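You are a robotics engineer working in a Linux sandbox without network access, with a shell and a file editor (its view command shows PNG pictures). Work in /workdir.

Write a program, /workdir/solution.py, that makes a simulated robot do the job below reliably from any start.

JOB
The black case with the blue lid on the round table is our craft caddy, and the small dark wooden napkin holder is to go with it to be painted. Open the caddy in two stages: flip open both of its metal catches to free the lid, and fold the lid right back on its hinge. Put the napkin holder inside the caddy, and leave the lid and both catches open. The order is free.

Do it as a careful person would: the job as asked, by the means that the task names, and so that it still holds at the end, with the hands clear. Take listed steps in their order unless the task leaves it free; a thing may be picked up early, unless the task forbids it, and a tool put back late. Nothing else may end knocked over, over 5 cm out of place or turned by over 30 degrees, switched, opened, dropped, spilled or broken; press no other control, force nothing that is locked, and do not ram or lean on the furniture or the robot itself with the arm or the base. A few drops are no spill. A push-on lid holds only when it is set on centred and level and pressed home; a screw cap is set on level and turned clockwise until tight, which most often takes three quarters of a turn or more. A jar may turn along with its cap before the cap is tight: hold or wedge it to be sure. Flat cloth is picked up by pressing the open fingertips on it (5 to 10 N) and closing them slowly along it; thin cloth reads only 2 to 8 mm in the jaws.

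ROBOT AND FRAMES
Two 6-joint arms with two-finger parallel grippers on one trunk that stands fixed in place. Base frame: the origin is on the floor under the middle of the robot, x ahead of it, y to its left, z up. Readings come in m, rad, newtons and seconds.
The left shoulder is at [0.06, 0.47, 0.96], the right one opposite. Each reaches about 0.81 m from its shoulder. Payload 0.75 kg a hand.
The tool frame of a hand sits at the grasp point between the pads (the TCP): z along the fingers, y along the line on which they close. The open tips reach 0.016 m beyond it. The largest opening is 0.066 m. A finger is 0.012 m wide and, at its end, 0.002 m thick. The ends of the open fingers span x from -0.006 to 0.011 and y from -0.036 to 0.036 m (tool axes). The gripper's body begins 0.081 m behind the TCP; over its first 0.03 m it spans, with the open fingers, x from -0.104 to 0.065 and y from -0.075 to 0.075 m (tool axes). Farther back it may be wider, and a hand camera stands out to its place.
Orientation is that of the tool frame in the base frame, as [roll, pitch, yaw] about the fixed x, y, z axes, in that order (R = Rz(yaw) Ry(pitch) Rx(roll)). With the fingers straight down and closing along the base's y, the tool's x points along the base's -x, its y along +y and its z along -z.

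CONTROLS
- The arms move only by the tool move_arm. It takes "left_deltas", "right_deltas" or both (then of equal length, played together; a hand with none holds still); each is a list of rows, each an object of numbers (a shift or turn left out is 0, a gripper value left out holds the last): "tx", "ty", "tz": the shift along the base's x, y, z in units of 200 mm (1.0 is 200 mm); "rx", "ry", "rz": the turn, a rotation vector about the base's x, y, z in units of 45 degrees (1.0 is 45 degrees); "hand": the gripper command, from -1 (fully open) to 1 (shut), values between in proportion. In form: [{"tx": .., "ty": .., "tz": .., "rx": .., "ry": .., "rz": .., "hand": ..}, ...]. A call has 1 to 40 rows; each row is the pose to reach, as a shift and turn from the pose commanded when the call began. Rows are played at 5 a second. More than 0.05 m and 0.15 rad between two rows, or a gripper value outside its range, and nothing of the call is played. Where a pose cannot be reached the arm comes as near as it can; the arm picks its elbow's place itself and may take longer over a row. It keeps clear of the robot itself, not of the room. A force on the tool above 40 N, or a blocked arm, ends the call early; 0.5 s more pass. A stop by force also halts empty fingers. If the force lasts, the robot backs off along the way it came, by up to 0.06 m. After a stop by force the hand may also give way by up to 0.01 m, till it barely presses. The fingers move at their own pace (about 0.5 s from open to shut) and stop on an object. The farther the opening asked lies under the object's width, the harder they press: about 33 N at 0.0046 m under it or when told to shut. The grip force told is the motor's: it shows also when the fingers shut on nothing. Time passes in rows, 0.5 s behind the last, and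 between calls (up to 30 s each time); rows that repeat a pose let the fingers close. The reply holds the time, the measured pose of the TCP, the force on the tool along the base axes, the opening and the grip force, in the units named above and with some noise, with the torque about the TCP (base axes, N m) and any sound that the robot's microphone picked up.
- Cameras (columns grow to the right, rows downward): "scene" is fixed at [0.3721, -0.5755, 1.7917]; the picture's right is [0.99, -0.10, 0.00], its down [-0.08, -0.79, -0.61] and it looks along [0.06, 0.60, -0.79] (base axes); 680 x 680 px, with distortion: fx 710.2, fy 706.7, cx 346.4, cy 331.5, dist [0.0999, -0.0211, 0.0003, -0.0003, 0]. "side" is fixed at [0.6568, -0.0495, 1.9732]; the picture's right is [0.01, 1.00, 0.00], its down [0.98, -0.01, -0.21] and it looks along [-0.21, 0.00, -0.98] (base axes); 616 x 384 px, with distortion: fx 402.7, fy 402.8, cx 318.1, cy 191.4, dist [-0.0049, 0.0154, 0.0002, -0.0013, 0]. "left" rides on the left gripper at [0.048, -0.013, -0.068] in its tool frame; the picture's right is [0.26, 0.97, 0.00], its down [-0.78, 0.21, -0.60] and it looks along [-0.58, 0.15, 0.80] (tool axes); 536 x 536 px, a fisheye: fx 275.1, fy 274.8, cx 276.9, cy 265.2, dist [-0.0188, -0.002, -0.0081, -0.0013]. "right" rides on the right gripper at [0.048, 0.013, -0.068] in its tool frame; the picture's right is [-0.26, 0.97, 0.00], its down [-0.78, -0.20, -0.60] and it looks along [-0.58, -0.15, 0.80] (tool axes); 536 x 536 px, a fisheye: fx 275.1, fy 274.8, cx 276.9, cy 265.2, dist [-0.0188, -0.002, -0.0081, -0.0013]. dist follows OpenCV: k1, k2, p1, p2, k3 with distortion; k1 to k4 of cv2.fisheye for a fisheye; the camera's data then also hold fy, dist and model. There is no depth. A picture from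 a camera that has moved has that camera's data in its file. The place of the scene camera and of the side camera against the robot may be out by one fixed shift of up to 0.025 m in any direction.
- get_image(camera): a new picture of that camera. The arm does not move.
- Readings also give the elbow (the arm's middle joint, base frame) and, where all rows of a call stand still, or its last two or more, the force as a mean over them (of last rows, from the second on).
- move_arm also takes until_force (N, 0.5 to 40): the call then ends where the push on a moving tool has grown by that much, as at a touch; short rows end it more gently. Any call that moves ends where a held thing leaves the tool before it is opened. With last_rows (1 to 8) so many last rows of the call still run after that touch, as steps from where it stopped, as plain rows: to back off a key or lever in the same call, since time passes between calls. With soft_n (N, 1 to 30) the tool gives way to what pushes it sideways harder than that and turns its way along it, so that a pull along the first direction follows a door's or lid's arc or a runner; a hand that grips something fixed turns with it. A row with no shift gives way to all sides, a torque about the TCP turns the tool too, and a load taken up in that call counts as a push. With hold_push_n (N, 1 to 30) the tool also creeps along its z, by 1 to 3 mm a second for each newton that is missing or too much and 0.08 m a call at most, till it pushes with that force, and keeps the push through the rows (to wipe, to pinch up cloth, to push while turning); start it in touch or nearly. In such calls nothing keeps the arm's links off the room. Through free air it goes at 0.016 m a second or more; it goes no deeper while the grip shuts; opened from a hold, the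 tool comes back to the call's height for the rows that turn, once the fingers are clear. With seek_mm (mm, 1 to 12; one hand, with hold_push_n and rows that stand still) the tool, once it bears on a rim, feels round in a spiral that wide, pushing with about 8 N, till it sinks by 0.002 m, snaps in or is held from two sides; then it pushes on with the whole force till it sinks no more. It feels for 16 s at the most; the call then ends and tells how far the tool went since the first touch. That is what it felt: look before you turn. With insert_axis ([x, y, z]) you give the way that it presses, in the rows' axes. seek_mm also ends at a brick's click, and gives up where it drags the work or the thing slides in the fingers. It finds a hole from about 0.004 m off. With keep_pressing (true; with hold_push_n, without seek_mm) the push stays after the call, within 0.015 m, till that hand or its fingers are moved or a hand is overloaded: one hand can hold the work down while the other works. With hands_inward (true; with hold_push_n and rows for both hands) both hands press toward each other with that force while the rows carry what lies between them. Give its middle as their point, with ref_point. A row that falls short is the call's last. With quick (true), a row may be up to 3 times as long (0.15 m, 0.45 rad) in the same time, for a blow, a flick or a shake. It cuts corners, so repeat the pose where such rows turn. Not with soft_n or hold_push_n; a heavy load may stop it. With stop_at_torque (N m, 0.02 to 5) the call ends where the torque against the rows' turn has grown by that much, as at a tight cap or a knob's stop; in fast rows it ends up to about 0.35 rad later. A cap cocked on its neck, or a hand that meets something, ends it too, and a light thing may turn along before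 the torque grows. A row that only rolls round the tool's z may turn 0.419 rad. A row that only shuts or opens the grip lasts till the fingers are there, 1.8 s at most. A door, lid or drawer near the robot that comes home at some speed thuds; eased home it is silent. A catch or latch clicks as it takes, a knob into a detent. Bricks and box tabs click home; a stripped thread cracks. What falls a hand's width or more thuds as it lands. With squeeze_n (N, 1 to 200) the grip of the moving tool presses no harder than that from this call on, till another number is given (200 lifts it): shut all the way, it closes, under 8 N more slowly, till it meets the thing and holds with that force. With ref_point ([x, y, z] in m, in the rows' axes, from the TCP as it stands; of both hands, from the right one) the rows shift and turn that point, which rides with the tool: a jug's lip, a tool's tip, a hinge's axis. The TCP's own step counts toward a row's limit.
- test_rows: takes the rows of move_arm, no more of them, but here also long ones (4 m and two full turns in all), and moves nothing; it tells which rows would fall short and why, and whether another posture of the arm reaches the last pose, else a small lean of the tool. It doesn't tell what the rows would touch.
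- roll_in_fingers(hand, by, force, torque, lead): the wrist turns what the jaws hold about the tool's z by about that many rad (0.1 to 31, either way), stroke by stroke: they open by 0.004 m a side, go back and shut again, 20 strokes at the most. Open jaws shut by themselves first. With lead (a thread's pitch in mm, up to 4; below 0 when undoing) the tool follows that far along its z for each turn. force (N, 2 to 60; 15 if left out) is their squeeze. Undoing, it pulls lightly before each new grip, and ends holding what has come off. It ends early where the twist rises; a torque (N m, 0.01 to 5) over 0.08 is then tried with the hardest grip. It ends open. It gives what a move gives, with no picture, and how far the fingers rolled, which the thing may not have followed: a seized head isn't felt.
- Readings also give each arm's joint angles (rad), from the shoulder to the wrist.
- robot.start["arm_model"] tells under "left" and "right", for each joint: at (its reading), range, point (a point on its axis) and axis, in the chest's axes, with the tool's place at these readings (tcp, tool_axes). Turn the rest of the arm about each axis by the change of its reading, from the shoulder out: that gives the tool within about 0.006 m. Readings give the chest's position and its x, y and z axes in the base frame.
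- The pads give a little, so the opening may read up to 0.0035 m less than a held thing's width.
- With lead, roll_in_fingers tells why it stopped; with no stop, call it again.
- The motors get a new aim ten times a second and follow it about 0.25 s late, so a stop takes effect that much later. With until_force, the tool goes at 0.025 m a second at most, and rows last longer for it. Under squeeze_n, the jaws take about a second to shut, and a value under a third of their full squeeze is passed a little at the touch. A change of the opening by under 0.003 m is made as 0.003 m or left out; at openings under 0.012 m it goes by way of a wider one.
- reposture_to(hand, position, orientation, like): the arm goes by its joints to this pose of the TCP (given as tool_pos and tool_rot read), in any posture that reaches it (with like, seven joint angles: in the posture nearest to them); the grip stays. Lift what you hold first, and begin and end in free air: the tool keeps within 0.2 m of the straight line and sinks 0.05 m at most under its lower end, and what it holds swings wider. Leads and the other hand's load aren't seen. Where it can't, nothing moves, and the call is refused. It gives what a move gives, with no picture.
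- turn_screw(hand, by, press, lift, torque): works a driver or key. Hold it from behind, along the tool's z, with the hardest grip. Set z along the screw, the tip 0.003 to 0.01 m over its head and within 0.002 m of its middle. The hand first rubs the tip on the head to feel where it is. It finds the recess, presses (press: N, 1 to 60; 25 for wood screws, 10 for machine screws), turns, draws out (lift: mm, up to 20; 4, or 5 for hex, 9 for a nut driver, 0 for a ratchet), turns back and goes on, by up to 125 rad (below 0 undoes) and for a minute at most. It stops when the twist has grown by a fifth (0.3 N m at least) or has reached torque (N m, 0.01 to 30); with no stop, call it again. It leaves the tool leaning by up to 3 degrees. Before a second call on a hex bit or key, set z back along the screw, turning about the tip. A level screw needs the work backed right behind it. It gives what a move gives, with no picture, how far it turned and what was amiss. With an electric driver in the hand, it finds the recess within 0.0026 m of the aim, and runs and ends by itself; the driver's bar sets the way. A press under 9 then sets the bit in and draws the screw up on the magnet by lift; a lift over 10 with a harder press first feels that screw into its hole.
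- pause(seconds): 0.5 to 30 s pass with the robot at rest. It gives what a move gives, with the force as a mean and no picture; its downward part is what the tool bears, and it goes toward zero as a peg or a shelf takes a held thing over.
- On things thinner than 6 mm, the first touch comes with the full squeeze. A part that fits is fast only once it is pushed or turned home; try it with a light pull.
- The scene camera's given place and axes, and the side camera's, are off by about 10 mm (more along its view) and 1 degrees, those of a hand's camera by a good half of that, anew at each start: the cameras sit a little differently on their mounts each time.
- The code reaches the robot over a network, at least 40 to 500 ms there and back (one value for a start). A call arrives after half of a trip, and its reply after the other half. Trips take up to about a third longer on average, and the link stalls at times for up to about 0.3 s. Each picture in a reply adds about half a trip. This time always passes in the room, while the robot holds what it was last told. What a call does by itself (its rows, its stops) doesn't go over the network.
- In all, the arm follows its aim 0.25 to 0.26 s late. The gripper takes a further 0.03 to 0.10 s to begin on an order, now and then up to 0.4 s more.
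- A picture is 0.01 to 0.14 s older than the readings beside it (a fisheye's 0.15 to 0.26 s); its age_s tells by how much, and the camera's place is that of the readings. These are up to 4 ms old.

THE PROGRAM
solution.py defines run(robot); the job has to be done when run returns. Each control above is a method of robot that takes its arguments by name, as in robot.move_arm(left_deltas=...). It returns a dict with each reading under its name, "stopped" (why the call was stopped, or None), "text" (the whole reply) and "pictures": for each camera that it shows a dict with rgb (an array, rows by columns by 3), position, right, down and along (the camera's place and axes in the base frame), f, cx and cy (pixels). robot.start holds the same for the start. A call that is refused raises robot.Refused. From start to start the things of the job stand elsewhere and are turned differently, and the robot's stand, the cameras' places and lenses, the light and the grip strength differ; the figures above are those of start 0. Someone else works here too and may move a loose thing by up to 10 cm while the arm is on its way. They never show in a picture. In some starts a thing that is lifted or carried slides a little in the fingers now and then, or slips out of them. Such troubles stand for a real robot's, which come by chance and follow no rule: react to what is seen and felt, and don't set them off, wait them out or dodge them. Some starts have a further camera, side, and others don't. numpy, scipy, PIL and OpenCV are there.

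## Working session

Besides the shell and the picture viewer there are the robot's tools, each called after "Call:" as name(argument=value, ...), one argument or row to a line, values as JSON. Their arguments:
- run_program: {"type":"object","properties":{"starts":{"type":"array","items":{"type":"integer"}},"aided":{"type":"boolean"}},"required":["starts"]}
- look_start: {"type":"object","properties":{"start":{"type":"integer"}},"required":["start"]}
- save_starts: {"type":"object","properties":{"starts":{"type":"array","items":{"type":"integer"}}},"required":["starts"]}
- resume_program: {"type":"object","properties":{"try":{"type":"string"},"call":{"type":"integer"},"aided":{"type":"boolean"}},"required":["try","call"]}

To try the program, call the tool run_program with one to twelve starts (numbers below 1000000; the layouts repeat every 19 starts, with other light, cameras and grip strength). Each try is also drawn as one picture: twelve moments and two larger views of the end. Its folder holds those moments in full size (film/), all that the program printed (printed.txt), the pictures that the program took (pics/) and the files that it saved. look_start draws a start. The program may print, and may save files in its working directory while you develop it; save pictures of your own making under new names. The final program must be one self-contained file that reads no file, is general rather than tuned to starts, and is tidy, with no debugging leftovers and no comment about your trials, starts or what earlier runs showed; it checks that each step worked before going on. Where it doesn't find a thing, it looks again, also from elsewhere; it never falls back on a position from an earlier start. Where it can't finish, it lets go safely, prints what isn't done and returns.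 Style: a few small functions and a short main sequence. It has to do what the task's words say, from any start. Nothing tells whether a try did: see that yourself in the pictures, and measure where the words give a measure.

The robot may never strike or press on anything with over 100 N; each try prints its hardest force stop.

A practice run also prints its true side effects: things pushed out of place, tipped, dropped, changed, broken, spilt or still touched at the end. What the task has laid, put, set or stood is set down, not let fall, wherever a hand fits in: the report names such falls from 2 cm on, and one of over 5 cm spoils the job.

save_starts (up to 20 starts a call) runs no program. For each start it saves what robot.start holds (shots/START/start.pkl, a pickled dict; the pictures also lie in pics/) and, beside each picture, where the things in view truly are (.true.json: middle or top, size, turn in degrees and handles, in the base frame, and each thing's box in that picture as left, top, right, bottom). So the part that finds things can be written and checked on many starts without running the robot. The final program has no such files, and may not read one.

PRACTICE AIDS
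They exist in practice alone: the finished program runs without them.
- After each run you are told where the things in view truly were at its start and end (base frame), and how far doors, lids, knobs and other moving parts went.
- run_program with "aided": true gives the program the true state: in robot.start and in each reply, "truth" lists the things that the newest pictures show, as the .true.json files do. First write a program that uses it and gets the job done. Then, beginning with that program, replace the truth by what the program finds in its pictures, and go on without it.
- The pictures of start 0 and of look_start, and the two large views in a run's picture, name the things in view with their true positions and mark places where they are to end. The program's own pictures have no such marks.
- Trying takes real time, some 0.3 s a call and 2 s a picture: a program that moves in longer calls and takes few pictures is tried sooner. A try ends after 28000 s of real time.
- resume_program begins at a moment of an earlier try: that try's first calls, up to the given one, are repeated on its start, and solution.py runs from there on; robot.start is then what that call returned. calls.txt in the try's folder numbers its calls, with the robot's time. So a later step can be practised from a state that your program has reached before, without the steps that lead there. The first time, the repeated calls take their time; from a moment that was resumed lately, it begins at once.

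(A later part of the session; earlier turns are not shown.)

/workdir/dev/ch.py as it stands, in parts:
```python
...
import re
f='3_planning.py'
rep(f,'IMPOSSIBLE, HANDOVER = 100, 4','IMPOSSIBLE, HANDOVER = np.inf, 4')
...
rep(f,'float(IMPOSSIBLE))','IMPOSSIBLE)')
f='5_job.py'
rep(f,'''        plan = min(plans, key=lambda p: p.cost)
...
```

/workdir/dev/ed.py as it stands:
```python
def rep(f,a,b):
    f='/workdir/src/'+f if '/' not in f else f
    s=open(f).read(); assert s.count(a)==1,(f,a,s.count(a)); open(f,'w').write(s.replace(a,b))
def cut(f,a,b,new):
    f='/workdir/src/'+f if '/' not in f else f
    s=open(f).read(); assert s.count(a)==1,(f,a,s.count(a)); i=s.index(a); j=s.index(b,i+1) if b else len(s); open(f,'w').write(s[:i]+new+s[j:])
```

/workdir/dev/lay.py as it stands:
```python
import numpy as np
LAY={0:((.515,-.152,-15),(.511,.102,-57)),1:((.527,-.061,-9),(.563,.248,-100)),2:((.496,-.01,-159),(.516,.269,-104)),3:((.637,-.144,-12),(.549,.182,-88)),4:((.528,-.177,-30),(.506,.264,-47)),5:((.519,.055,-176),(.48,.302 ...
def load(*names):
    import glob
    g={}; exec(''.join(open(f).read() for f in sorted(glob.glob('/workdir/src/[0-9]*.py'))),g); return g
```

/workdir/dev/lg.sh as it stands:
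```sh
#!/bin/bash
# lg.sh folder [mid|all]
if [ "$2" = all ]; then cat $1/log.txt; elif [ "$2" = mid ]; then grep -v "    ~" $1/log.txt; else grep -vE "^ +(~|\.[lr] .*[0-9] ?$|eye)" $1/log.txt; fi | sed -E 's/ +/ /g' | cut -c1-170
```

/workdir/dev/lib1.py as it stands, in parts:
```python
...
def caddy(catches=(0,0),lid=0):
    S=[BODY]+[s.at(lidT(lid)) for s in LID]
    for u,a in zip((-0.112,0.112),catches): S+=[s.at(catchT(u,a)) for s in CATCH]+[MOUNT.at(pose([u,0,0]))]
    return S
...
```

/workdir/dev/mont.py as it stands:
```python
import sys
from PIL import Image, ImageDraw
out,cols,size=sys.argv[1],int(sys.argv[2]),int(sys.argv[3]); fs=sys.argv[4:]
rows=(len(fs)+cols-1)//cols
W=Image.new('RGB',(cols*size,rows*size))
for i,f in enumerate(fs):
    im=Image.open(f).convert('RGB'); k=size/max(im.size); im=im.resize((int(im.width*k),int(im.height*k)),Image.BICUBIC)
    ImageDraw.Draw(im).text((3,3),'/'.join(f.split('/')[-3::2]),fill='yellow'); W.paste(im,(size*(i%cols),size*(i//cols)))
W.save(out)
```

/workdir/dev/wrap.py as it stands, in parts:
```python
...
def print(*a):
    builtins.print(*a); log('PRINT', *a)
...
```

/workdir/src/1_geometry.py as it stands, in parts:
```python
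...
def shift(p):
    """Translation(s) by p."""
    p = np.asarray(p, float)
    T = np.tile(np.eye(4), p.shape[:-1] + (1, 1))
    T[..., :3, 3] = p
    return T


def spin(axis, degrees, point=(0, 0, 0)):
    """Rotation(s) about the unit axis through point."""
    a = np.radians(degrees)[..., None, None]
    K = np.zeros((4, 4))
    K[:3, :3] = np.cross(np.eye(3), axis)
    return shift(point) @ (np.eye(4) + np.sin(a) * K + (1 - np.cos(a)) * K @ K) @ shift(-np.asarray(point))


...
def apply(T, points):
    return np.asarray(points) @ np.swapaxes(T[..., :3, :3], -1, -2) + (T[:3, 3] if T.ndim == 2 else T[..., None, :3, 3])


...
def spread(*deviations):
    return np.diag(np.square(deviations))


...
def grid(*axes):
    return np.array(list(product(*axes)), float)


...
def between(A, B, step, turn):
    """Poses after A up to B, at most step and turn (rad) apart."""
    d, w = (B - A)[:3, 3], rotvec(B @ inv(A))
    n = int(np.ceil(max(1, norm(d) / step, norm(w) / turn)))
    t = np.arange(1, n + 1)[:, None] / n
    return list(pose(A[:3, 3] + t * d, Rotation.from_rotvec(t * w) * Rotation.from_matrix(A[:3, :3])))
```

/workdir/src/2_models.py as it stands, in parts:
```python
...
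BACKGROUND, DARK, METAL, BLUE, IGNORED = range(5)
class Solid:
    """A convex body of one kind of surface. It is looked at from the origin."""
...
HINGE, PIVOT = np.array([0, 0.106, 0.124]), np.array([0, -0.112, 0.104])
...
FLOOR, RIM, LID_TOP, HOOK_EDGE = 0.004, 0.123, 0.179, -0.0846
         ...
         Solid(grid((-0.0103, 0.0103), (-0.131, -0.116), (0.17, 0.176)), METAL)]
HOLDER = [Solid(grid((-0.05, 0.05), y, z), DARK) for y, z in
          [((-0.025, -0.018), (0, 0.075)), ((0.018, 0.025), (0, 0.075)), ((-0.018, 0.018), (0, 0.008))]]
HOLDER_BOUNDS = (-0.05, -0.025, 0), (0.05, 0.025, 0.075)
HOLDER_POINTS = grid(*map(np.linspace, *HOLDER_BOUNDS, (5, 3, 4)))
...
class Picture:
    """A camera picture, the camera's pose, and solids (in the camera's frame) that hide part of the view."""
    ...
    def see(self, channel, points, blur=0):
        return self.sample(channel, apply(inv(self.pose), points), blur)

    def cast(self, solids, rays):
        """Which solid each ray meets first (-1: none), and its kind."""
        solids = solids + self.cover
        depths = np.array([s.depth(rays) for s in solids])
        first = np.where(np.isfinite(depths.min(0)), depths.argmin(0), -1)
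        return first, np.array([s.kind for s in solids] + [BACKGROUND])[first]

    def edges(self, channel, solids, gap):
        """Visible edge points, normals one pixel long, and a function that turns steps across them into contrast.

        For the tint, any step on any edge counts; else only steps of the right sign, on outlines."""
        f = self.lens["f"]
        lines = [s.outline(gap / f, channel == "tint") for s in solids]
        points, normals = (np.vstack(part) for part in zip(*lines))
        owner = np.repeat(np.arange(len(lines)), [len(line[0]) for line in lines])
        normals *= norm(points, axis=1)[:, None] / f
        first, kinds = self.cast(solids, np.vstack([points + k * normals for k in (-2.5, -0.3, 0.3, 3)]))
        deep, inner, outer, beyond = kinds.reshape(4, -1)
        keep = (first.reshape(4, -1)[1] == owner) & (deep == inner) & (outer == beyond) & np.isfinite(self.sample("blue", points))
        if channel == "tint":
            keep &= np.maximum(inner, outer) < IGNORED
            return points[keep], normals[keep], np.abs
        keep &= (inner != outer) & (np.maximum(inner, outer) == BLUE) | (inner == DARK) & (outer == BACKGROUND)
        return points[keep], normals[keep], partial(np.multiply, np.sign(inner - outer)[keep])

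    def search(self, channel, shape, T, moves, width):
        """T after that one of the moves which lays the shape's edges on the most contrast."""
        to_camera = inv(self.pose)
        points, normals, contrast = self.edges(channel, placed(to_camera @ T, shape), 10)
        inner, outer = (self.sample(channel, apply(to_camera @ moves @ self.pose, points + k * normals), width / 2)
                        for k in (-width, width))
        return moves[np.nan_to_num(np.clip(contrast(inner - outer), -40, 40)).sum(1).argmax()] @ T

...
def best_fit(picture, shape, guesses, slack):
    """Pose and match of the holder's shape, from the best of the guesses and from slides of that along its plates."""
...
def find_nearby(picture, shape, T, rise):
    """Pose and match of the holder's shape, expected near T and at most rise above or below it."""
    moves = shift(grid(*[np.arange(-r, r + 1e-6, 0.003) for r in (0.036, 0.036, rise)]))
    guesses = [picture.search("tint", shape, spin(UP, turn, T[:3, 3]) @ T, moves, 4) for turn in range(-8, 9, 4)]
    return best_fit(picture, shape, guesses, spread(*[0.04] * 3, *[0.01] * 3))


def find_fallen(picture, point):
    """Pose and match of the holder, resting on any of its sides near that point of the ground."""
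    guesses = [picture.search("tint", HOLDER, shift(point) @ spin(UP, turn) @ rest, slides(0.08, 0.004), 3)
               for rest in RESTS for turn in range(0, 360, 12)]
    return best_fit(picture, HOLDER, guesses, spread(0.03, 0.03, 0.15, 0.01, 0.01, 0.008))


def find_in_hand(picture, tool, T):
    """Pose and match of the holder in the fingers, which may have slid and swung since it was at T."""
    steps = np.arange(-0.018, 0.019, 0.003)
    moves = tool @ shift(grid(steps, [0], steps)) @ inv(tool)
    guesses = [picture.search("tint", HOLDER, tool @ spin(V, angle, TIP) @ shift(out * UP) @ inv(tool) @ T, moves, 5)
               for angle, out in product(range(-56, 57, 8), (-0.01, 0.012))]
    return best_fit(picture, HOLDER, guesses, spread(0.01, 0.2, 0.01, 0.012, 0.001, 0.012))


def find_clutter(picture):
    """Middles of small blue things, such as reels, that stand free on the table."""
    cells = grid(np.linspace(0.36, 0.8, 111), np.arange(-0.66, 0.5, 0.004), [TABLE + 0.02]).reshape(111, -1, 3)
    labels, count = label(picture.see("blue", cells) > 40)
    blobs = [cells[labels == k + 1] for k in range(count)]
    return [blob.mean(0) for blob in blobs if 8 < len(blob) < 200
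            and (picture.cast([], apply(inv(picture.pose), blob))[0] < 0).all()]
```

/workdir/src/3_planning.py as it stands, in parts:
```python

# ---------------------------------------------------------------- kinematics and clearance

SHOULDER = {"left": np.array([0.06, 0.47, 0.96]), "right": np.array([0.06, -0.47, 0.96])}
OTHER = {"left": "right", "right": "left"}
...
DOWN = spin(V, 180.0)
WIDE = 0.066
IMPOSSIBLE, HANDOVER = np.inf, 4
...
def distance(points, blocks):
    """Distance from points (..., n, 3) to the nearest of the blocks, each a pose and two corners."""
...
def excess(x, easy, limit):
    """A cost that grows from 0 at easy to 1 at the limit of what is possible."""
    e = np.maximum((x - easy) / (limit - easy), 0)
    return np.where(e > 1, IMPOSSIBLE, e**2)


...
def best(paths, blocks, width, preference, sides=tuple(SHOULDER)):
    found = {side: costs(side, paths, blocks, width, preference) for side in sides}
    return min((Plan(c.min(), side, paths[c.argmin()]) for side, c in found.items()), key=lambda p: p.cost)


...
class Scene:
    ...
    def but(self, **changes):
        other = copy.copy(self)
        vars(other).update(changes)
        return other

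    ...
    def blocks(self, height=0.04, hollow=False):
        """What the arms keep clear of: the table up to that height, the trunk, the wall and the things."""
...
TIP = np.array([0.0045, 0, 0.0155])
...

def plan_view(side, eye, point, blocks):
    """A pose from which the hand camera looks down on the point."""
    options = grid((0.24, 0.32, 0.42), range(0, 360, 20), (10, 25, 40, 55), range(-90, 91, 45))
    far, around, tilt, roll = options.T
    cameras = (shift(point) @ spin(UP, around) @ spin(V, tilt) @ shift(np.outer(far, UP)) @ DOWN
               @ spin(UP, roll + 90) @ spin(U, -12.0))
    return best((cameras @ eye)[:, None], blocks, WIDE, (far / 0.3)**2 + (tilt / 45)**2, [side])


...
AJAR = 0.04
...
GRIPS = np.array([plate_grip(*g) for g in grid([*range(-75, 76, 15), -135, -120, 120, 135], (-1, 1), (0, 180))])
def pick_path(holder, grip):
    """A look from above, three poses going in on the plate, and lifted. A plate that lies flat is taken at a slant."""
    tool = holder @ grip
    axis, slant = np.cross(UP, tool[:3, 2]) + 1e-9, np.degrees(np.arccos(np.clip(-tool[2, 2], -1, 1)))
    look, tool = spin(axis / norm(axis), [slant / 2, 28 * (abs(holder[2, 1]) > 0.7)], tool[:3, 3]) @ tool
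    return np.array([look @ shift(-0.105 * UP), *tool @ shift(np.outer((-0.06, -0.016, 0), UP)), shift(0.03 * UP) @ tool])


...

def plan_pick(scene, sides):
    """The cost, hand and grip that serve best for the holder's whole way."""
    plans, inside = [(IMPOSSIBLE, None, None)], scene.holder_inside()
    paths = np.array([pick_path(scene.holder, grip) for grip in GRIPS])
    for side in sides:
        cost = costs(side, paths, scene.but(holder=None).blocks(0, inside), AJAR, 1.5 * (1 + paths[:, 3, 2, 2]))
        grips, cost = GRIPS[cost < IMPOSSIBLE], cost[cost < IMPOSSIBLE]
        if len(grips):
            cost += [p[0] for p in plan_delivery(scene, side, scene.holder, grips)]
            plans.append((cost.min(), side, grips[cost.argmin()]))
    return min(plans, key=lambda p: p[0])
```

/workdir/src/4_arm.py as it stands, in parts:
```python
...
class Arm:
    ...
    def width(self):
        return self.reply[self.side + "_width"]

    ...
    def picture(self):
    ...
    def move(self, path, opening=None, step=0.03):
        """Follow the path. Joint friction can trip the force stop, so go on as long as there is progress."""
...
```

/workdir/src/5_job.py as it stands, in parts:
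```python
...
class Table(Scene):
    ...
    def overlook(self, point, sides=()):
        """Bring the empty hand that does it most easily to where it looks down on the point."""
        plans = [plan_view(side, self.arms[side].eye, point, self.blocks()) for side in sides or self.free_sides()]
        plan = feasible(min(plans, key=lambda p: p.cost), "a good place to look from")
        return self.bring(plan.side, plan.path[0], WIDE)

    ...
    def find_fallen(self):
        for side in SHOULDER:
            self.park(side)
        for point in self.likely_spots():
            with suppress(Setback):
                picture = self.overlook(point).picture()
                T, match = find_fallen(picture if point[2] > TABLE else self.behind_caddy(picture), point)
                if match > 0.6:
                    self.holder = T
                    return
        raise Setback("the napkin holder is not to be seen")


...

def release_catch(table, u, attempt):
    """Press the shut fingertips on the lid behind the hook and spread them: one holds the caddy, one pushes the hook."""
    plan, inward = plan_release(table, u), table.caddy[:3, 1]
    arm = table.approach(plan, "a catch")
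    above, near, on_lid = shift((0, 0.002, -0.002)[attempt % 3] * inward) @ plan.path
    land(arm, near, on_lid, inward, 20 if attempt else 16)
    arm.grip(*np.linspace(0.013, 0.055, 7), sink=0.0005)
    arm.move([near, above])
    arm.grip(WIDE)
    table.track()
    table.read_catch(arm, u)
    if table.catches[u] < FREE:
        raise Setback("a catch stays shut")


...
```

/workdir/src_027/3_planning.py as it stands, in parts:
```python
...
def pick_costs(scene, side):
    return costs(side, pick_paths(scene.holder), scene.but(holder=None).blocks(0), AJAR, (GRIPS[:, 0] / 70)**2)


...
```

```bash
cd /workdir/dev && cp -r ../src ../src_029 && cat > f2.py <<'E'
from lay import *; G=load(); globals().update(G); import pickle,glob,sys,time
np.set_printoptions(precision=1,suppress=True,linewidth=200)
NEW=[Solid(grid((-x, x), y, z), DARK) for x, y, z in [(0.05,(-0.025, -0.018), (0.0002, 0.075)), (0.05,(0.018, 0.025), (0.0002, 0.075)), (0.0498,(-0.0248, 0.0248), (0, 0.008))]]
if sys.argv[1]=='new': HOLDER[:]=NEW
out=[]
for f in sorted(glob.glob('/workdir/runs/02[89]*/held*.pkl')):
    lens,P,cover,tool,T0,tr=pickle.load(open(f,'rb'))
    p=Picture(lens); p.pose=P; p.cover=[Solid(a,k) for a,k in cover]
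    T,m=find_in_hand(p,tool,T0)
    print(f.split('start')[1][:10],f"m{m:.2f} tilt{np.degrees(np.arccos(min(1,T[2,2]))):.0f}/{tr['tilt']} e{1000*norm(apply(T,0.0375*UP)-tr['centre']):.0f}",flush=True)
for f in sorted(glob.glob('/workdir/runs/02[89]*/near*.pkl')):
    lens,P,cover,shape,T0,a,tr=pickle.load(open(f,'rb'))
    p=Picture(lens); p.pose=P; p.cover=[Solid(a,k) for a,k in cover]
    T,m=find_nearby(p,HOLDER+[Solid(a,k) for a,k in shape[3:]],T0,*a)
    print(f.split('start')[1][:10],f"m{m:.2f} tilt{np.degrees(np.arccos(min(1,T[2,2]))):.0f}/{tr['tilt']} e{1000*norm(apply(T,0.0375*UP)-tr['centre']):.0f}",flush=True)
E
./py f2.py old > /tmp/a.txt & ./py f2.py new > /tmp/b.txt; wait; paste /tmp/a.txt <(cut -d' ' -f2- /tmp/b.txt) | paste - -
```

```text
36/held139 m0.87 tilt1/0 e12	m0.93 tilt1/0 e12	56/held123 m0.86 tilt1/1 e7	m0.91 tilt1/1 e7
56/held125 m0.84 tilt0/2 e5	m0.86 tilt1/2 e5	56/held134 m0.83 tilt2/2 e3	m0.87 tilt2/2 e3
56/held139 m0.81 tilt1/1 e6	m0.94 tilt1/1 e6	56/held146 m0.78 tilt1/0 e20	m0.81 tilt1/0 e20
57/held087 m0.79 tilt4/1 e3	m0.84 tilt4/1 e3	57/held090 m0.80 tilt5/3 e16	m0.88 tilt5/3 e16
57/held099 m0.71 tilt3/3 e10	m0.74 tilt3/3 e10	57/held105 m0.78 tilt0/1 e10	m0.84 tilt0/1 e10
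57/held111 m0.84 tilt0/0 e25	m0.84 tilt1/0 e25	60/held106 m0.82 tilt2/1 e9	m0.84 tilt2/1 e9
60/held109 m0.74 tilt7/7 e7	m0.80 tilt7/7 e7	60/held111 m0.75 tilt7/7 e7	m0.82 tilt7/7 e7
60/held113 m0.68 tilt1/2 e8	m0.74 tilt0/2 e8	60/held123 m0.67 tilt2/2 e7	m0.73 tilt1/2 e7
60/held129 m0.82 tilt7/7 e7	m0.84 tilt7/7 e7	60/held131 m0.82 tilt7/7 e7	m0.83 tilt7/7 e7
60/held134 m0.80 tilt12/12 e7	m0.80 tilt12/12 e7	60/held139 m0.83 tilt4/4 e8	m0.84 tilt4/4 e8
61/held082 m0.78 tilt1/1 e10	m0.81 tilt1/1 e10	61/held084 m0.76 tilt1/1 e4	m0.82 tilt1/1 e5
61/held094 m0.70 tilt1/1 e14	m0.77 tilt1/1 e14	61/held100 m0.81 tilt1/1 e18	m0.90 tilt1/1 e18
61/held105 m0.85 tilt0/0 e11	m0.86 tilt0/0 e11	62/held119 m0.78 tilt1/0 e14	m0.79 tilt1/0 e14
62/held123 m0.66 tilt0/0 e10	m0.68 tilt1/0 e10	62/held128 m0.71 tilt0/0 e10	m0.74 tilt0/0 e10
63/held103 m0.81 tilt2/2 e4	m0.79 tilt2/2 e4	63/held106 m0.72 tilt1/3 e4	m0.77 tilt1/3 e4
63/held116 m0.83 tilt3/3 e8	m0.90 tilt3/3 e8	63/held122 m0.83 tilt10/9 e9	m0.87 tilt10/9 e9
63/held124 m0.83 tilt10/9 e9	m0.88 tilt10/9 e9	63/held127 m0.75 tilt0/1 e9	m0.80 tilt0/1 e9
63/held133 m0.80 tilt0/1 e9	m0.80 tilt0/1 e9	64/held110 m0.84 tilt1/1 e1	m0.91 tilt1/1 e1
64/held113 m0.83 tilt0/0 e3	m0.84 tilt0/0 e3	64/held122 m0.80 tilt0/0 e13	m0.83 tilt0/0 e13
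64/held128 m0.78 tilt0/1 e10	m0.79 tilt0/1 e10	64/held134 m0.78 tilt0/0 e9	m0.79 tilt0/0 e9
65/held121 m0.78 tilt1/1 e11	m0.80 tilt1/1 e11	67/held109 m0.77 tilt2/0 e6	m0.82 tilt3/0 e6
67/held111 m0.68 tilt0/3 e8	m0.70 tilt0/3 e8	67/held120 m0.82 tilt3/3 e4	m0.91 tilt3/3 e4
68/held110 m0.77 tilt2/0 e4	m0.76 tilt2/0 e4	68/held112 m0.80 tilt0/2 e3	m0.80 tilt0/2 e2
68/held121 m0.71 tilt2/2 e1	m0.72 tilt1/2 e1	69/held095 m0.85 tilt1/0 e3	m0.95 tilt1/0 e3
69/held112 m0.84 tilt179/0 e2	m0.74 tilt179/0 e7	69/held115 m0.83 tilt3/176 e9	m0.75 tilt3/176 e8
69/held124 m0.62 tilt6/173 e12	m0.62 tilt6/173 e16	69/held129 m0.51 tilt6/175 e7	m0.54 tilt6/175 e7
69/held135 m0.66 tilt1/180 e8	m0.71 tilt1/180 e8	70/held118 m0.74 tilt0/0 e5	m0.79 tilt0/0 e5
70/held217 m0.70 tilt1/1 e3	m0.72 tilt1/1 e4	70/held220 m0.80 tilt0/1 e4	m0.85 tilt1/1 e4
70/held226 m0.65 tilt0/0 e3	m0.70 tilt1/0 e3	71/held123 m0.64 tilt1/0 e6	m0.72 tilt1/0 e6
72/held084 m0.78 tilt0/1 e5	m0.85 tilt0/1 e5	72/held086 m0.86 tilt1/2 e6	m0.88 tilt1/2 e6
72/held095 m0.69 tilt2/2 e4	m0.73 tilt2/2 e4	72/held097 m0.72 tilt2/2 e4	m0.73 tilt2/2 e4
72/held115 m0.20 tilt5/1 e38	m0.20 tilt5/1 e38	72/held118 m0.40 tilt59/1 e35	m0.26 tilt58/1 e37
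72/held124 m0.23 tilt2/0 e20	m0.20 tilt63/0 e29	36/near133 m0.90 tilt0/0 e11	m0.90 tilt0/0 e11
56/near116 m0.91 tilt3/0 e8	m0.92 tilt2/0 e8	56/near127 m0.86 tilt2/2 e5	m0.88 tilt2/2 e5
57/near081 m0.82 tilt4/0 e11	m0.81 tilt4/0 e11	57/near092 m0.81 tilt2/3 e10	m0.83 tilt2/3 e10
60/near100 m0.76 tilt3/0 e5	m0.82 tilt3/0 e5	60/near115 m0.83 tilt1/2 e7	m0.85 tilt1/2 e7
61/near076 m0.79 tilt3/0 e8	m0.80 tilt3/0 e8	61/near086 m0.78 tilt1/1 e15	m0.81 tilt1/1 e15
62/near113 m0.79 tilt1/0 e13	m0.83 tilt1/0 e13	63/near097 m0.84 tilt2/0 e4	m0.86 tilt2/0 e4
63/near108 m0.86 tilt3/4 e7	m0.89 tilt3/4 e8	64/near104 m0.77 tilt1/0 e3	m0.83 tilt1/0 e3
64/near115 m0.82 tilt0/0 e12	m0.88 tilt0/0 e12	65/near112 m0.75 tilt2/0 e10	m0.82 tilt2/0 e10
67/near103 m0.77 tilt2/0 e2	m0.79 tilt2/0 e2	67/near113 m0.81 tilt3/3 e3	m0.85 tilt3/3 e3
68/near104 m0.89 tilt1/0 e3	m0.90 tilt2/0 e3	68/near114 m0.74 tilt2/2 e3	m0.78 tilt2/2 e3
69/near089 m0.78 tilt1/0 e3	m0.83 tilt1/0 e3	69/near106 m0.75 tilt179/0 e3	m0.62 tilt177/0 e11
69/near117 m0.66 tilt3/176 e9	m0.68 tilt5/176 e7	70/near112 m0.85 tilt0/0 e4	m0.82 tilt0/0 e4
70/near210 m0.77 tilt0/0 e4	m0.79 tilt0/0 e4	71/near115 m0.71 tilt1/0 e7	m0.77 tilt1/0 e7
72/near077 m0.75 tilt1/0 e4	m0.79 tilt1/0 e3	72/near088 m0.76 tilt2/2 e3	m0.78 tilt2/2 e3
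72/near109 m0.86 tilt0/0 e4	m0.92 tilt0/0 e4	
```

```bash
cd /workdir && dev/lg.sh runs/029_start72 all | sed -n '/hand_over/,$p' | cut -c1-150 | grep -v "~err" | sed -n 14,70p; python dev/mont.py /tmp/m.png 3 500 runs/029_start72/ov109_near.jpg runs/029_start72/ov115_held.jpg runs/029_start72/ov124_held.jpg
```

```text
 held #95 m0.69 tilt 2 tip [-19 -22 39] was [-20 -22 38] turn 0 [ 344 -119 918] [0.347, -0.118, 0.916]89.0/2
 plan the inside of the caddy right cost inf z [ 0. 0.71 -0.71] d0.551
PRINT Setback: the inside of the caddy is out of reach.
 track m0.95 (0.642,-0.223,-86) away 10 TRUE 95 95 105 too[0.648, -0.223, 0.891]-86.0/0 nap[0.347, -0.118, 0.916]89.0/2
 held #97 m0.72 tilt 2 tip [-19 -22 39] was [-19 -22 39] turn 0 [ 344 -119 918] [0.347, -0.118, 0.916]89.0/2
 ~route l legs 1 gap min 75 ends 124 75
 .l #98 n9 tip[-356 -209 289] F[ 1 -3 -8] w26.4 d0.498 
 .l #99 n17 tip[-717 -314 454] F[ 2 1 -4] w66.0 d0.518 
 ~route r legs 3 gap min 42 ends 49 70
 DROP at [369.1 -82.6 901.9] [-0.1 -0. 1. ]
 .r #100 n8 tip[-149 -247 108] F[-1 -2 -5] w16.3 d0.401 
PRINT Setback: the napkin holder slipped out of the fingers.
 track m0.94 (0.642,-0.223,-86) away 9 TRUE 95 95 105 too[0.648, -0.223, 0.891]-86.0/0 nap[0.351, -0.102, 0.867]86.0/0
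 ~route r legs 2 gap min 20 ends 20 309
 .r #103 n5 tip[-109 -267 173] F[ 2 3 -7] w0.0 d0.413 
 .r #104 n21 tip[ 220 -379 456] F[4 1 0] w66.0 d0.518 
 ~route r legs 2 gap min 33 ends 311 33
 .r #106 n28 tip[-141 -259 148] F[-11 -10 -2] w66.0 d0.490 
 fallen #107 m0.88 at [348 -96 830] [ 347 -101 867] [-0. 0. 1.] [0.351, -0.102, 0.867]86.0/0
== pick_holder #107
 pick 6.0 right 45
 ~route r legs 2 gap min 36 ends 36 44
 .r #108 n25 tip[ -73 -272 131] F[12 9 0] w66.0 d0.416 
 nearby #109 m0.86 [ 0.5 -0.6 0.4] [-0.1 0. 0.1] TRUE 95 95 105 too[0.648, -0.223, 0.891]-86.0/0 nap[0.351, -0.102, 0.867]86.0/0
 .r #110 n5 tip[ -78 -271 83] F[1 1 6] w39.9 d0.344 
 .r #111 n5 tip[-106 -267 49] F[-8 -7 4] w39.8 d0.351 
 .r #112 n4 tip[-118 -266 37] F[-8 -8 4] w21.8 d0.356 
 .r #113 n3 tip[-118 -266 37] F[-10 -6 2] w6.1 d0.356 
 .r #114 n3 tip[-118 -266 63] F[ 0 0 -11] w6.1 d0.362 
 held #115 m0.20 tilt 5 tip [ 17 -22 38] was [-20 -21 38] turn 6 [ 345 -139 891] [0.345, -0.177, 0.894]84.0/1
 plan the inside of the caddy right cost 5.1 z [-0.61 0.35 -0.71] d0.592
 ~route r legs 2 gap min 31 ends 36 31
 .r #116 n25 tip[ 2 29 184] F[-30 -4 -8] w6.1 d0.590 
 held #118 m0.40 tilt 59 tip [ 30 -21 48] was [-20 -22 38] turn 59 [ 642 -236 1036] [0.631, -0.262, 1.015]63.0/1
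 register r #119 m0.66 new[-3 0 -2][ 0. 0.1 -0.2] z[ 0.1 0.2 -0.1 -0.3 1.5 -0.5]
== set_down #119 0.834 0.019
 .r #120 n8 tip[ 3 29 78] F[3 0 4] w6.1 d0.562 
 .r #121 n8 tip[ 4 30 42] F[3 0 4] w6.1 d0.558 
 .r #122 n2 tip[ 4 30 39] F[-12 -3 5] w6.1 d0.557 
 .r #123 n2 tip[ 4 30 39] F[-12 -4 8] w6.1 d0.556 
 pressed 5 above -3.2 tip[ 4 30 39] F[-12 -4 8];
 held #124 m0.23 tilt 2 tip [ 33 -21 36] was [-20 -22 38] turn 3 [ 639 -244 872] [0.635, -0.264, 0.871]63.0/0
 .r #125 n2 tip[ 3 30 39] F[5 1 6] w6.1 d0.556 
 .r #126 n4 tip[ 3 31 37] F[-2 0 4] w25.8 d0.556 
 .r #127 n10 tip[ 4 28 192] F[-29 -4 -7] w26.2 d0.592 
 ~route r legs 1 gap min 92 ends 92 309
 .r #128 n10 tip[ 82 -67 332] F[25 3 12] w26.2 d0.578 
 .r #129 n17 tip[ 220 -381 456] F[ 7 3 12] w66.0 d0.517 
END TRUE 95 95 105 too[0.648, -0.223, 0.891]-86.0/0 nap[0.635, -0.263, 0.871]62.0/0 cpu 49s
```

View /tmp/m.png

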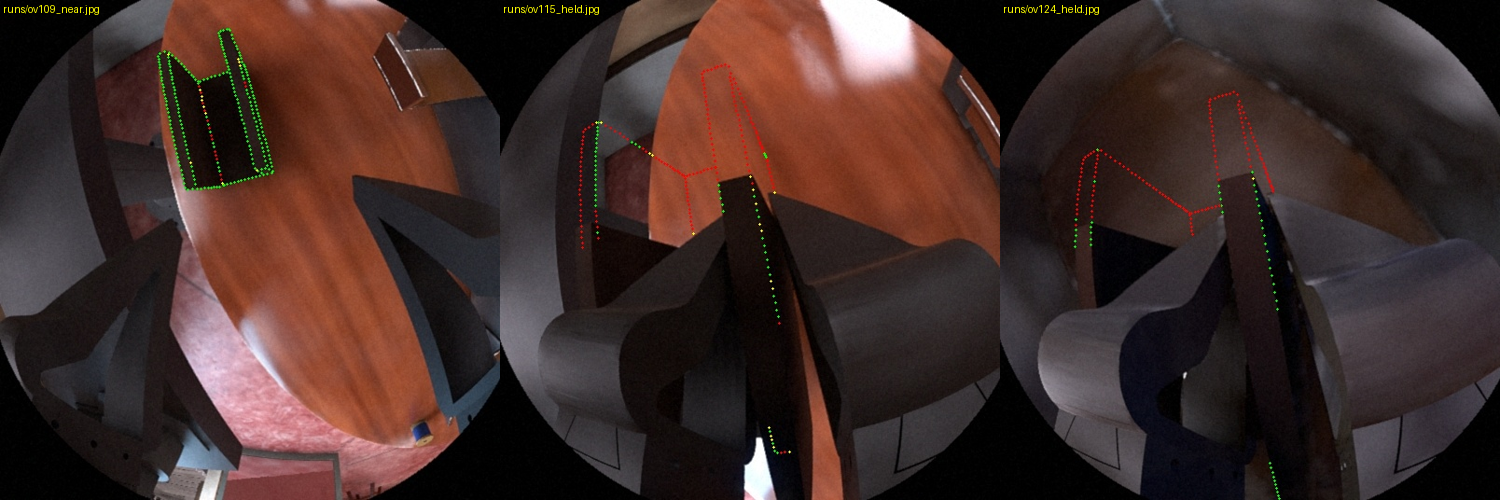

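```bash
cd /workdir && python - <<'E'
import pickle,glob,numpy as np
s=pickle.load(open(sorted(glob.glob('shots/*/start.pkl'))[0],'rb'))
m=s['arm_model']['left']
for j in (m['joints'] if 'joints' in m else m): print(j if not isinstance(j,dict) else (np.degrees(j['range']).round(), np.degrees(j['at']).round(), j['axis']))
E
cat dev/p5.py
```

```text
at
range
point
axis
slides
tcp
tool_axes
# offline: which slides would be chosen
from lay import *; G=load(); globals().update(G); import sys,time
from multiprocessing import Pool
P=lambda t:shift([t[0],t[1],TABLE])@spin(UP,float(t[2]))
REEL={0:(.5,-.522),1:(.6,-.3),2:(.5,-.378),3:(.63,-.44),4:(.457,-.4),5:(.464,-.4),6:(.55,-.484),7:(.59,-.58),8:(.55,-.471),9:(.546,-.5),10:(.468,-.3),11:(.5,-.469),12:(.461,-.4),13:(.5,-.325),14:(.5,-.369),15:(.5,-.564),16:(.5,-.415),17:(.5,-.429),18:(.5,-.429)}
class Fake(Scene):
    def free_sides(self): return list(SHOULDER)
def one(s):
    t=Fake(); t.caddy=t.home=P(LAY[s][0]); t.holder=P(LAY[s][1]); t.clutter=[np.array([*REEL[s],.85])]; o=[f'{s:2}']; t0=time.time()
    def slide(t,target): o.append(f'slide{(1000*(target-t.home)[:2,3]).round().astype(int)}t{np.degrees(rotvec(target@inv(t.home))[2]):.0f}c{crowding(t,target):.1f}s{plan_slide(t,target).cost:.1f}'); t.caddy=target
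    G['slide_caddy']=slide
    for u in sorted(CATCHES,key=lambda u:-apply(t.caddy,u*U)[0]):
        make_reachable(t,partial(catch_cost,u),t.caddy,np.arange(0.025,0.16,0.025),[0])
        o.append('/'.join(f'{p.cost:.1f}{p.side[0]}' for p in (plan_release(t,u),plan_fold(t,u)))); t.catches[u]=CATCH_OPEN
    make_reachable(t,lid_cost,t.home,[0.026],[0,-14,14])
    l=lid_first_cost(t,np.inf); e=holder_first_cost(t,l)[0]; p,f=plan_lid(t,SHOULDER); o.append(f'late{l:.1f} early{e:.1f} {f.__name__[9:]}{p.cost:.1f}{p.side[0]}')
    t.lid=LID_OPEN if l<=e else 0.0; c,sd,g=plan_pick(t,SHOULDER); o.append(f'pick{c:.1f}{sd} {time.time()-t0:.0f}s')
    return ' '.join(o)
print('\n'.join(Pool(2).map(one,[int(a) for a in sys.argv[1:]] or LAY,1)))
```

```bash
cd /workdir && python - <<'E'
import pickle,glob,numpy as np
s=pickle.load(open(sorted(glob.glob('shots/*/start.pkl'))[0],'rb'))
print(np.degrees(s['arm_model']['left']['range']).round())
E
cd dev; cat > /tmp/e.py <<'E'
from ed import *
rep('2_models.py','''HOLDER = [Solid(grid((-0.05, 0.05), y, z), DARK) for y, z in
          [((-0.025, -0.018), (0, 0.075)), ((0.018, 0.025), (0, 0.075)), ((-0.018, 0.018), (0, 0.008))]]
''','''HOLDER = [Solid(grid((-0.05, 0.05), (s * 0.018, s * 0.025), (0.0002, 0.075)), DARK) for s in (-1, 1)] + [
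    Solid(grid((-0.0498, 0.0498), (-0.0248, 0.0248), (0, 0.008)), DARK)]
''')
rep('2_models.py','''    def edges(self, channel, solids, gap):''','''    def shows(self, points):
        """Which of the points are in the picture and not hidden."""
        return np.isfinite(self.see("blue", points)) & (self.cast([], apply(inv(self.pose), points))[0] < 0)

    def edges(self, channel, solids, gap):''')
rep('2_models.py','''    return [blob.mean(0) for blob in blobs if 8 < len(blob) < 200
            and (picture.cast([], apply(inv(picture.pose), blob))[0] < 0).all()]''','''    return [blob.mean(0) for blob in blobs if 8 < len(blob) < 200 and picture.shows(blob).all()]''')
rep('2_models.py','''    return best_fit(picture, HOLDER, guesses, spread(0.03, 0.03, 0.15, 0.01, 0.01, 0.008))
''','''    T, match = best_fit(picture, HOLDER, guesses, spread(0.03, 0.03, 0.15, 0.01, 0.01, 0.008))
    return T, match * min(1, 2 * picture.shows(apply(T, HOLDER_POINTS)).mean())
''')
rep('2_models.py','''    guesses = [picture.search("tint", HOLDER, tool @ spin(V, angle, TIP) @ shift(out * UP) @ inv(tool) @ T, moves, 5)
               for angle, out in product(range(-56, 57, 8), (-0.01, 0.012))]
''','''    swung = [tool @ spin(V, angle, TIP) @ shift(out * UP) @ inv(tool) @ T for angle in range(-56, 57, 8) for out in (-0.01, 0.012)]
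    slid = [T @ shift(along * U) for along in (-0.07, -0.035, 0.035, 0.07)]
    guesses = [picture.search("tint", HOLDER, guess, moves, 5) for guess in swung + slid]
''')
rep('3_planning.py','''    """A cost that grows from 0 at easy to 1 at the limit of what is possible."""
    e = np.maximum((x - easy) / (limit - easy), 0)
    return np.where(e > 1, IMPOSSIBLE, e**2)''','''    """A cost that grows from 0 at easy to 1 at the limit, and steeply over the little that is possible beyond."""
    e = np.maximum((x - easy) / (limit - easy), 0)
    return np.where(e > 1.12, IMPOSSIBLE, e**2 + 60 * np.maximum(e - 1, 0))''')
rep('5_job.py','''                if match > 0.6:
                    self.holder = T''','''                if match > 0.66:
                    self.holder = T''')
rep('5_job.py','''def release_catch(table, u, attempt):''','''def unwedge(arm, caddy, on_lid):
    """Free a fingertip that is wedged at the hook's edge, by taking the hook along round its arc."""
    edge = np.array([0, HOOK_EDGE, LID_TOP])
    arc = apply(spin(U, np.arange(15, 91, 15), PIVOT), [edge])[:, 0] - edge
    arm.move(shift(arc @ caddy[:3, :3].T) @ on_lid, 0, step=0.012)
    arm.move([shift(0.08 * UP) @ arm.tool()])


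def release_catch(table, u, attempt):''')
rep('5_job.py','''    arm.move([near, above])
''','''    if 0.016 < arm.width() < 0.045:
        unwedge(arm, table.caddy, on_lid)
    arm.move([near, above])
''')
E
./py /tmp/e.py; sed -i "s/if sys.argv\[1\]=='new': HOLDER\[:\]=NEW//" f1.py f2.py; ./py f1.py | paste - - &  ./py f2.py | grep "^72" | paste - - -; wait
```

```text
[[-175.  175.]
 [-104.   70.]
 [   0.    0.]
 [   2.  178.]
 [-175.  175.]
 [-105.  126.]
 [-175.  175.]]
72/held084 m0.85 tilt0/1 e5	72/held086 m0.88 tilt1/2 e6	72/held095 m0.73 tilt2/2 e4
72/held097 m0.73 tilt2/2 e4	72/held115 m0.64 tilt3/1 e5	72/held118 m0.62 tilt3/1 e5
72/held124 m0.82 tilt0/0 e6	72/near077 m0.79 tilt1/0 e3	72/near088 m0.78 tilt2/2 e3
72/near109 m0.92 tilt0/0 e4		
65/fall129 m0.13 n47 up1 true0 err1199 visFalse 6.3s	65/fall134 m0.12 n40 up1 true0 err1199 visFalse 6.2s
65/fall139 m0.10 n35 up-0 true0 err1169 visFalse 5.8s	67/fall130 m0.53 n164 up-0 true90 err745 visFalse 7.2s
67/fall133 m0.56 n214 up-1 true90 err721 visFalse 7.2s	67/fall136 m0.30 n97 up-0 true90 err232 visFalse 5.9s
67/fall138 m0.76 n203 up0 true90 err7 visTrue 6.3s	67/fall143 m0.44 n98 up-0 true90 err593 visFalse 7.4s
67/fall146 m0.58 n170 up-1 true90 err723 visFalse 7.8s	67/fall149 m0.28 n191 up-1 true90 err183 visFalse 5.9s
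67/fall151 m0.76 n197 up-0 true90 err6 visTrue 6.5s	68/fall132 m0.03 n3 up1 true0 err187 visFalse 4.7s
68/fall135 m0.40 n181 up-1 true0 err323 visFalse 7.9s	68/fall137 m0.86 n237 up1 true0 err1 visTrue 6.5s
68/fall143 m0.03 n16 up0 true0 err186 visFalse 4.5s	68/fall146 m0.47 n73 up-0 true0 err350 visFalse 7.9s
68/fall148 m0.86 n231 up1 true0 err2 visTrue 7.4s	69/fall103 m0.81 n223 up1 true0 err3 visTrue 8.8s
70/fall127 m0.16 n93 up-1 true0 err474 visFalse 8.5s	70/fall131 m0.16 n5 up-1 true0 err605 visFalse 8.4s
70/fall134 m0.84 n195 up1 true0 err4 visTrue 6.8s	70/fall139 m0.14 n103 up-0 true0 err455 visFalse 8.3s
70/fall143 m0.47 n143 up-0 true0 err664 visFalse 7.9s	70/fall146 m0.85 n189 up1 true0 err4 visTrue 6.1s
71/fall131 m0.42 n90 up-1 true90 err1351 visFalse 7.4s	71/fall134 m0.30 n116 up-0 true90 err1281 visFalse 7.8s
71/fall137 m0.43 n149 up-1 true90 err1132 visFalse 5.7s	71/fall139 m0.30 n78 up-1 true90 err1193 visFalse 6.7s
71/fall147 m0.48 n195 up-0 true90 err1379 visFalse 7.9s	71/fall154 m0.36 n179 up-1 true90 err1158 visFalse 7.8s
71/fall158 m0.49 n115 up-0 true90 err1195 visFalse 7.7s	72/fall107 m0.93 n228 up1 true0 err4 visTrue 7.7s
```

```bash
cd /workdir && dev/lg.sh runs/029_start70 mid | tail -32 | cut -c1-140; ls runs/029_start70 | grep -v -E "^ov|pkl"; ls runs | tail -12
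```

```text
 fallen #205 m0.33 at [ 548 -584 830] [ 474 -571 854] [-0.1 1. -0. ] [0.418, 0.096, 0.871]133.0/0
 .r #206 n25 tip[ 175 -520 458] F[ 7 3 12] w66.0 d0.516 
 .l #207 n35 tip[-108 6 148] F[-10 15 -2] w66.0 d0.522 
 fallen #208 m0.85 at [461 78 834] [422 96 871] [ 0. -0. 1.] [0.418, 0.096, 0.871]133.0/0
== pick_holder #208
 pick 6.7 left 0
 .l #209 n37 tip[-121 9 140] F[-5 3 2] w66.0 d0.573 
 nearby #210 m0.77 [ 0.4 0.5 -2.5] [ 0.2 0.5 -0. ] TRUE 95 95 105 too[0.514, 0.021, 0.891]-45.0/0 nap[0.418, 0.096, 0.871]133.0/0
 .l #211 n3 tip[-124 7 98] F[ 20 -19 3] w40.0 d0.552 
 .l #212 n2 tip[-122 6 100] F[-10 10 -5] w40.0 d0.553 
 .l #213 n5 tip[-119 6 57] F[ 3 -2 6] w40.0 d0.542 
 .l #214 n5 tip[-120 6 41] F[ 2 -1 7] w22.0 d0.537 
 .l #215 n3 tip[-120 6 41] F[0 0 5] w6.4 d0.537 
 .l #216 n9 tip[-119 7 192] F[-21 19 -11] w6.4 d0.591 
 held #217 m0.70 tilt 1 tip [ -2 -21 39] was [ 0 -22 38] turn 0 [ 421 96 1020] [0.419, 0.095, 1.022]133.0/1
 plan the inside of the caddy left cost 3.8 z [-0. 0. -1.] d0.590
 .l #218 n25 tip[-121 -18 191] F[ 24 -23 9] w6.4 d0.589 
 held #220 m0.80 tilt 0 tip [ -2 -22 39] was [ -2 -21 39] turn 0 [ 433 78 1020] [0.43, 0.078, 1.022]-135.0/1
 register l #221 m0.68 new[-1 2 1][ 0. -0.1 -0.1] z[ 0.4 0.3 -0.3 0.2 -0.1 0.2]
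== set_down #221 0.834 0.034
 .l #222 n8 tip[-121 -18 79] F[ 3 -2 4] w6.4 d0.547 
 .l #223 n8 tip[-120 -18 45] F[3 0 5] w6.4 d0.537 
 .l #224 n2 tip[-120 -18 42] F[ 1 -1 5] w6.4 d0.536 
 .l #225 n2 tip[-119 -18 41] F[ 5 -4 10] w6.4 d0.536 
 pressed 5 above -1.9 tip[-119 -18 41] F[ 5 -4 10];
 held #226 m0.65 tilt 0 tip [ -2 -21 39] was [ -2 -22 39] turn 1 [434 76 870] [0.433, 0.074, 0.871]-135.0/0
 .l #227 n2 tip[-118 -18 42] F[ 2 -1 10] w6.4 d0.537 
 .l #228 n4 tip[-117 -18 42] F[ 5 -6 2] w26.2 d0.537 
 .l #229 n10 tip[-121 -20 197] F[-19 20 -12] w26.2 d0.591 
 .l #230 n5 tip[-145 -4 242] F[ 21 -22 12] w26.2 d0.588 
 .l #231 n21 tip[-485 150 457] F[ 6 -3 15] w66.0 d0.519 
END TRUE 95 95 105 too[0.514, 0.021, 0.891]-45.0/0 nap[0.434, 0.073, 0.871]-135.0/0 cpu 196s
calls.txt
film
film.png
log.txt
pics
printed.txt
solution.py
028_start64
029_start65
029_start66
029_start67
029_start68
029_start69
029_start70
029_start71
029_start72
030_start66
031_start66
032_start66
```

```bash
cd /workdir/dev; cat > /tmp/e.py <<'E'
from ed import *
cut('3_planning.py','def plan_view(','\n\n# ------','''def plan_view(scene, side, eye, point):
    """A pose from which the hand camera looks down on the point, if possible with nothing in between."""
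    far, around, tilt, roll = grid((0.24, 0.32, 0.42), range(0, 360, 20), (10, 25, 40, 55), range(-90, 91, 45)).T
    cameras = (shift(point) @ spin(UP, around) @ spin(V, tilt) @ shift(np.outer(far, UP)) @ DOWN
               @ spin(UP, roll + 90) @ spin(U, -12.0))
    sight = np.linspace(cameras[:, :3, 3], point + 0.02 * UP, 30, axis=1)
    hidden = distance(sight, scene.but(holder=None).blocks(0, hollow=True)).min(1) < 0
    return best((cameras @ eye)[:, None], scene.blocks(), WIDE, (far / 0.3)**2 + (tilt / 45)**2 + 5 * hidden, [side])
''')
cut('3_planning.py','def plan_pick(','    for side in sides:\n        cost = costs','''def plan_pick(scene, sides):
    """The cost, hand and grip that serve best for the holder's whole way."""
    plans, paths = [(IMPOSSIBLE, None, None)], np.array([pick_path(scene.holder, grip) for grip in GRIPS])
''')
rep('3_planning.py','scene.but(holder=None).blocks(0, inside), AJAR','scene.but(holder=None).blocks(0), AJAR')
rep('5_job.py','plan_view(side, self.arms[side].eye, point, self.blocks())','plan_view(self, side, self.arms[side].eye, point)')
E
./py /tmp/e.py; grep -n "ROUND_THE_INSIDE" ../src/*.py
```

```text
../src/3_planning.py:12:ROUND_THE_INSIDE = [(-1, 1, -1, -0.095), (-1, 1, 0.095, 1), (-1, -0.191, -1, 1), (0.191, 1, -1, 1)]
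../src/3_planning.py:148:            blocks += [(self.caddy, (a, c, 0), (b, d, RIM)) for a, b, c, d in (ROUND_THE_INSIDE if hollow else [(-0.2, 0.2, -0.104, 0.106)])]
```

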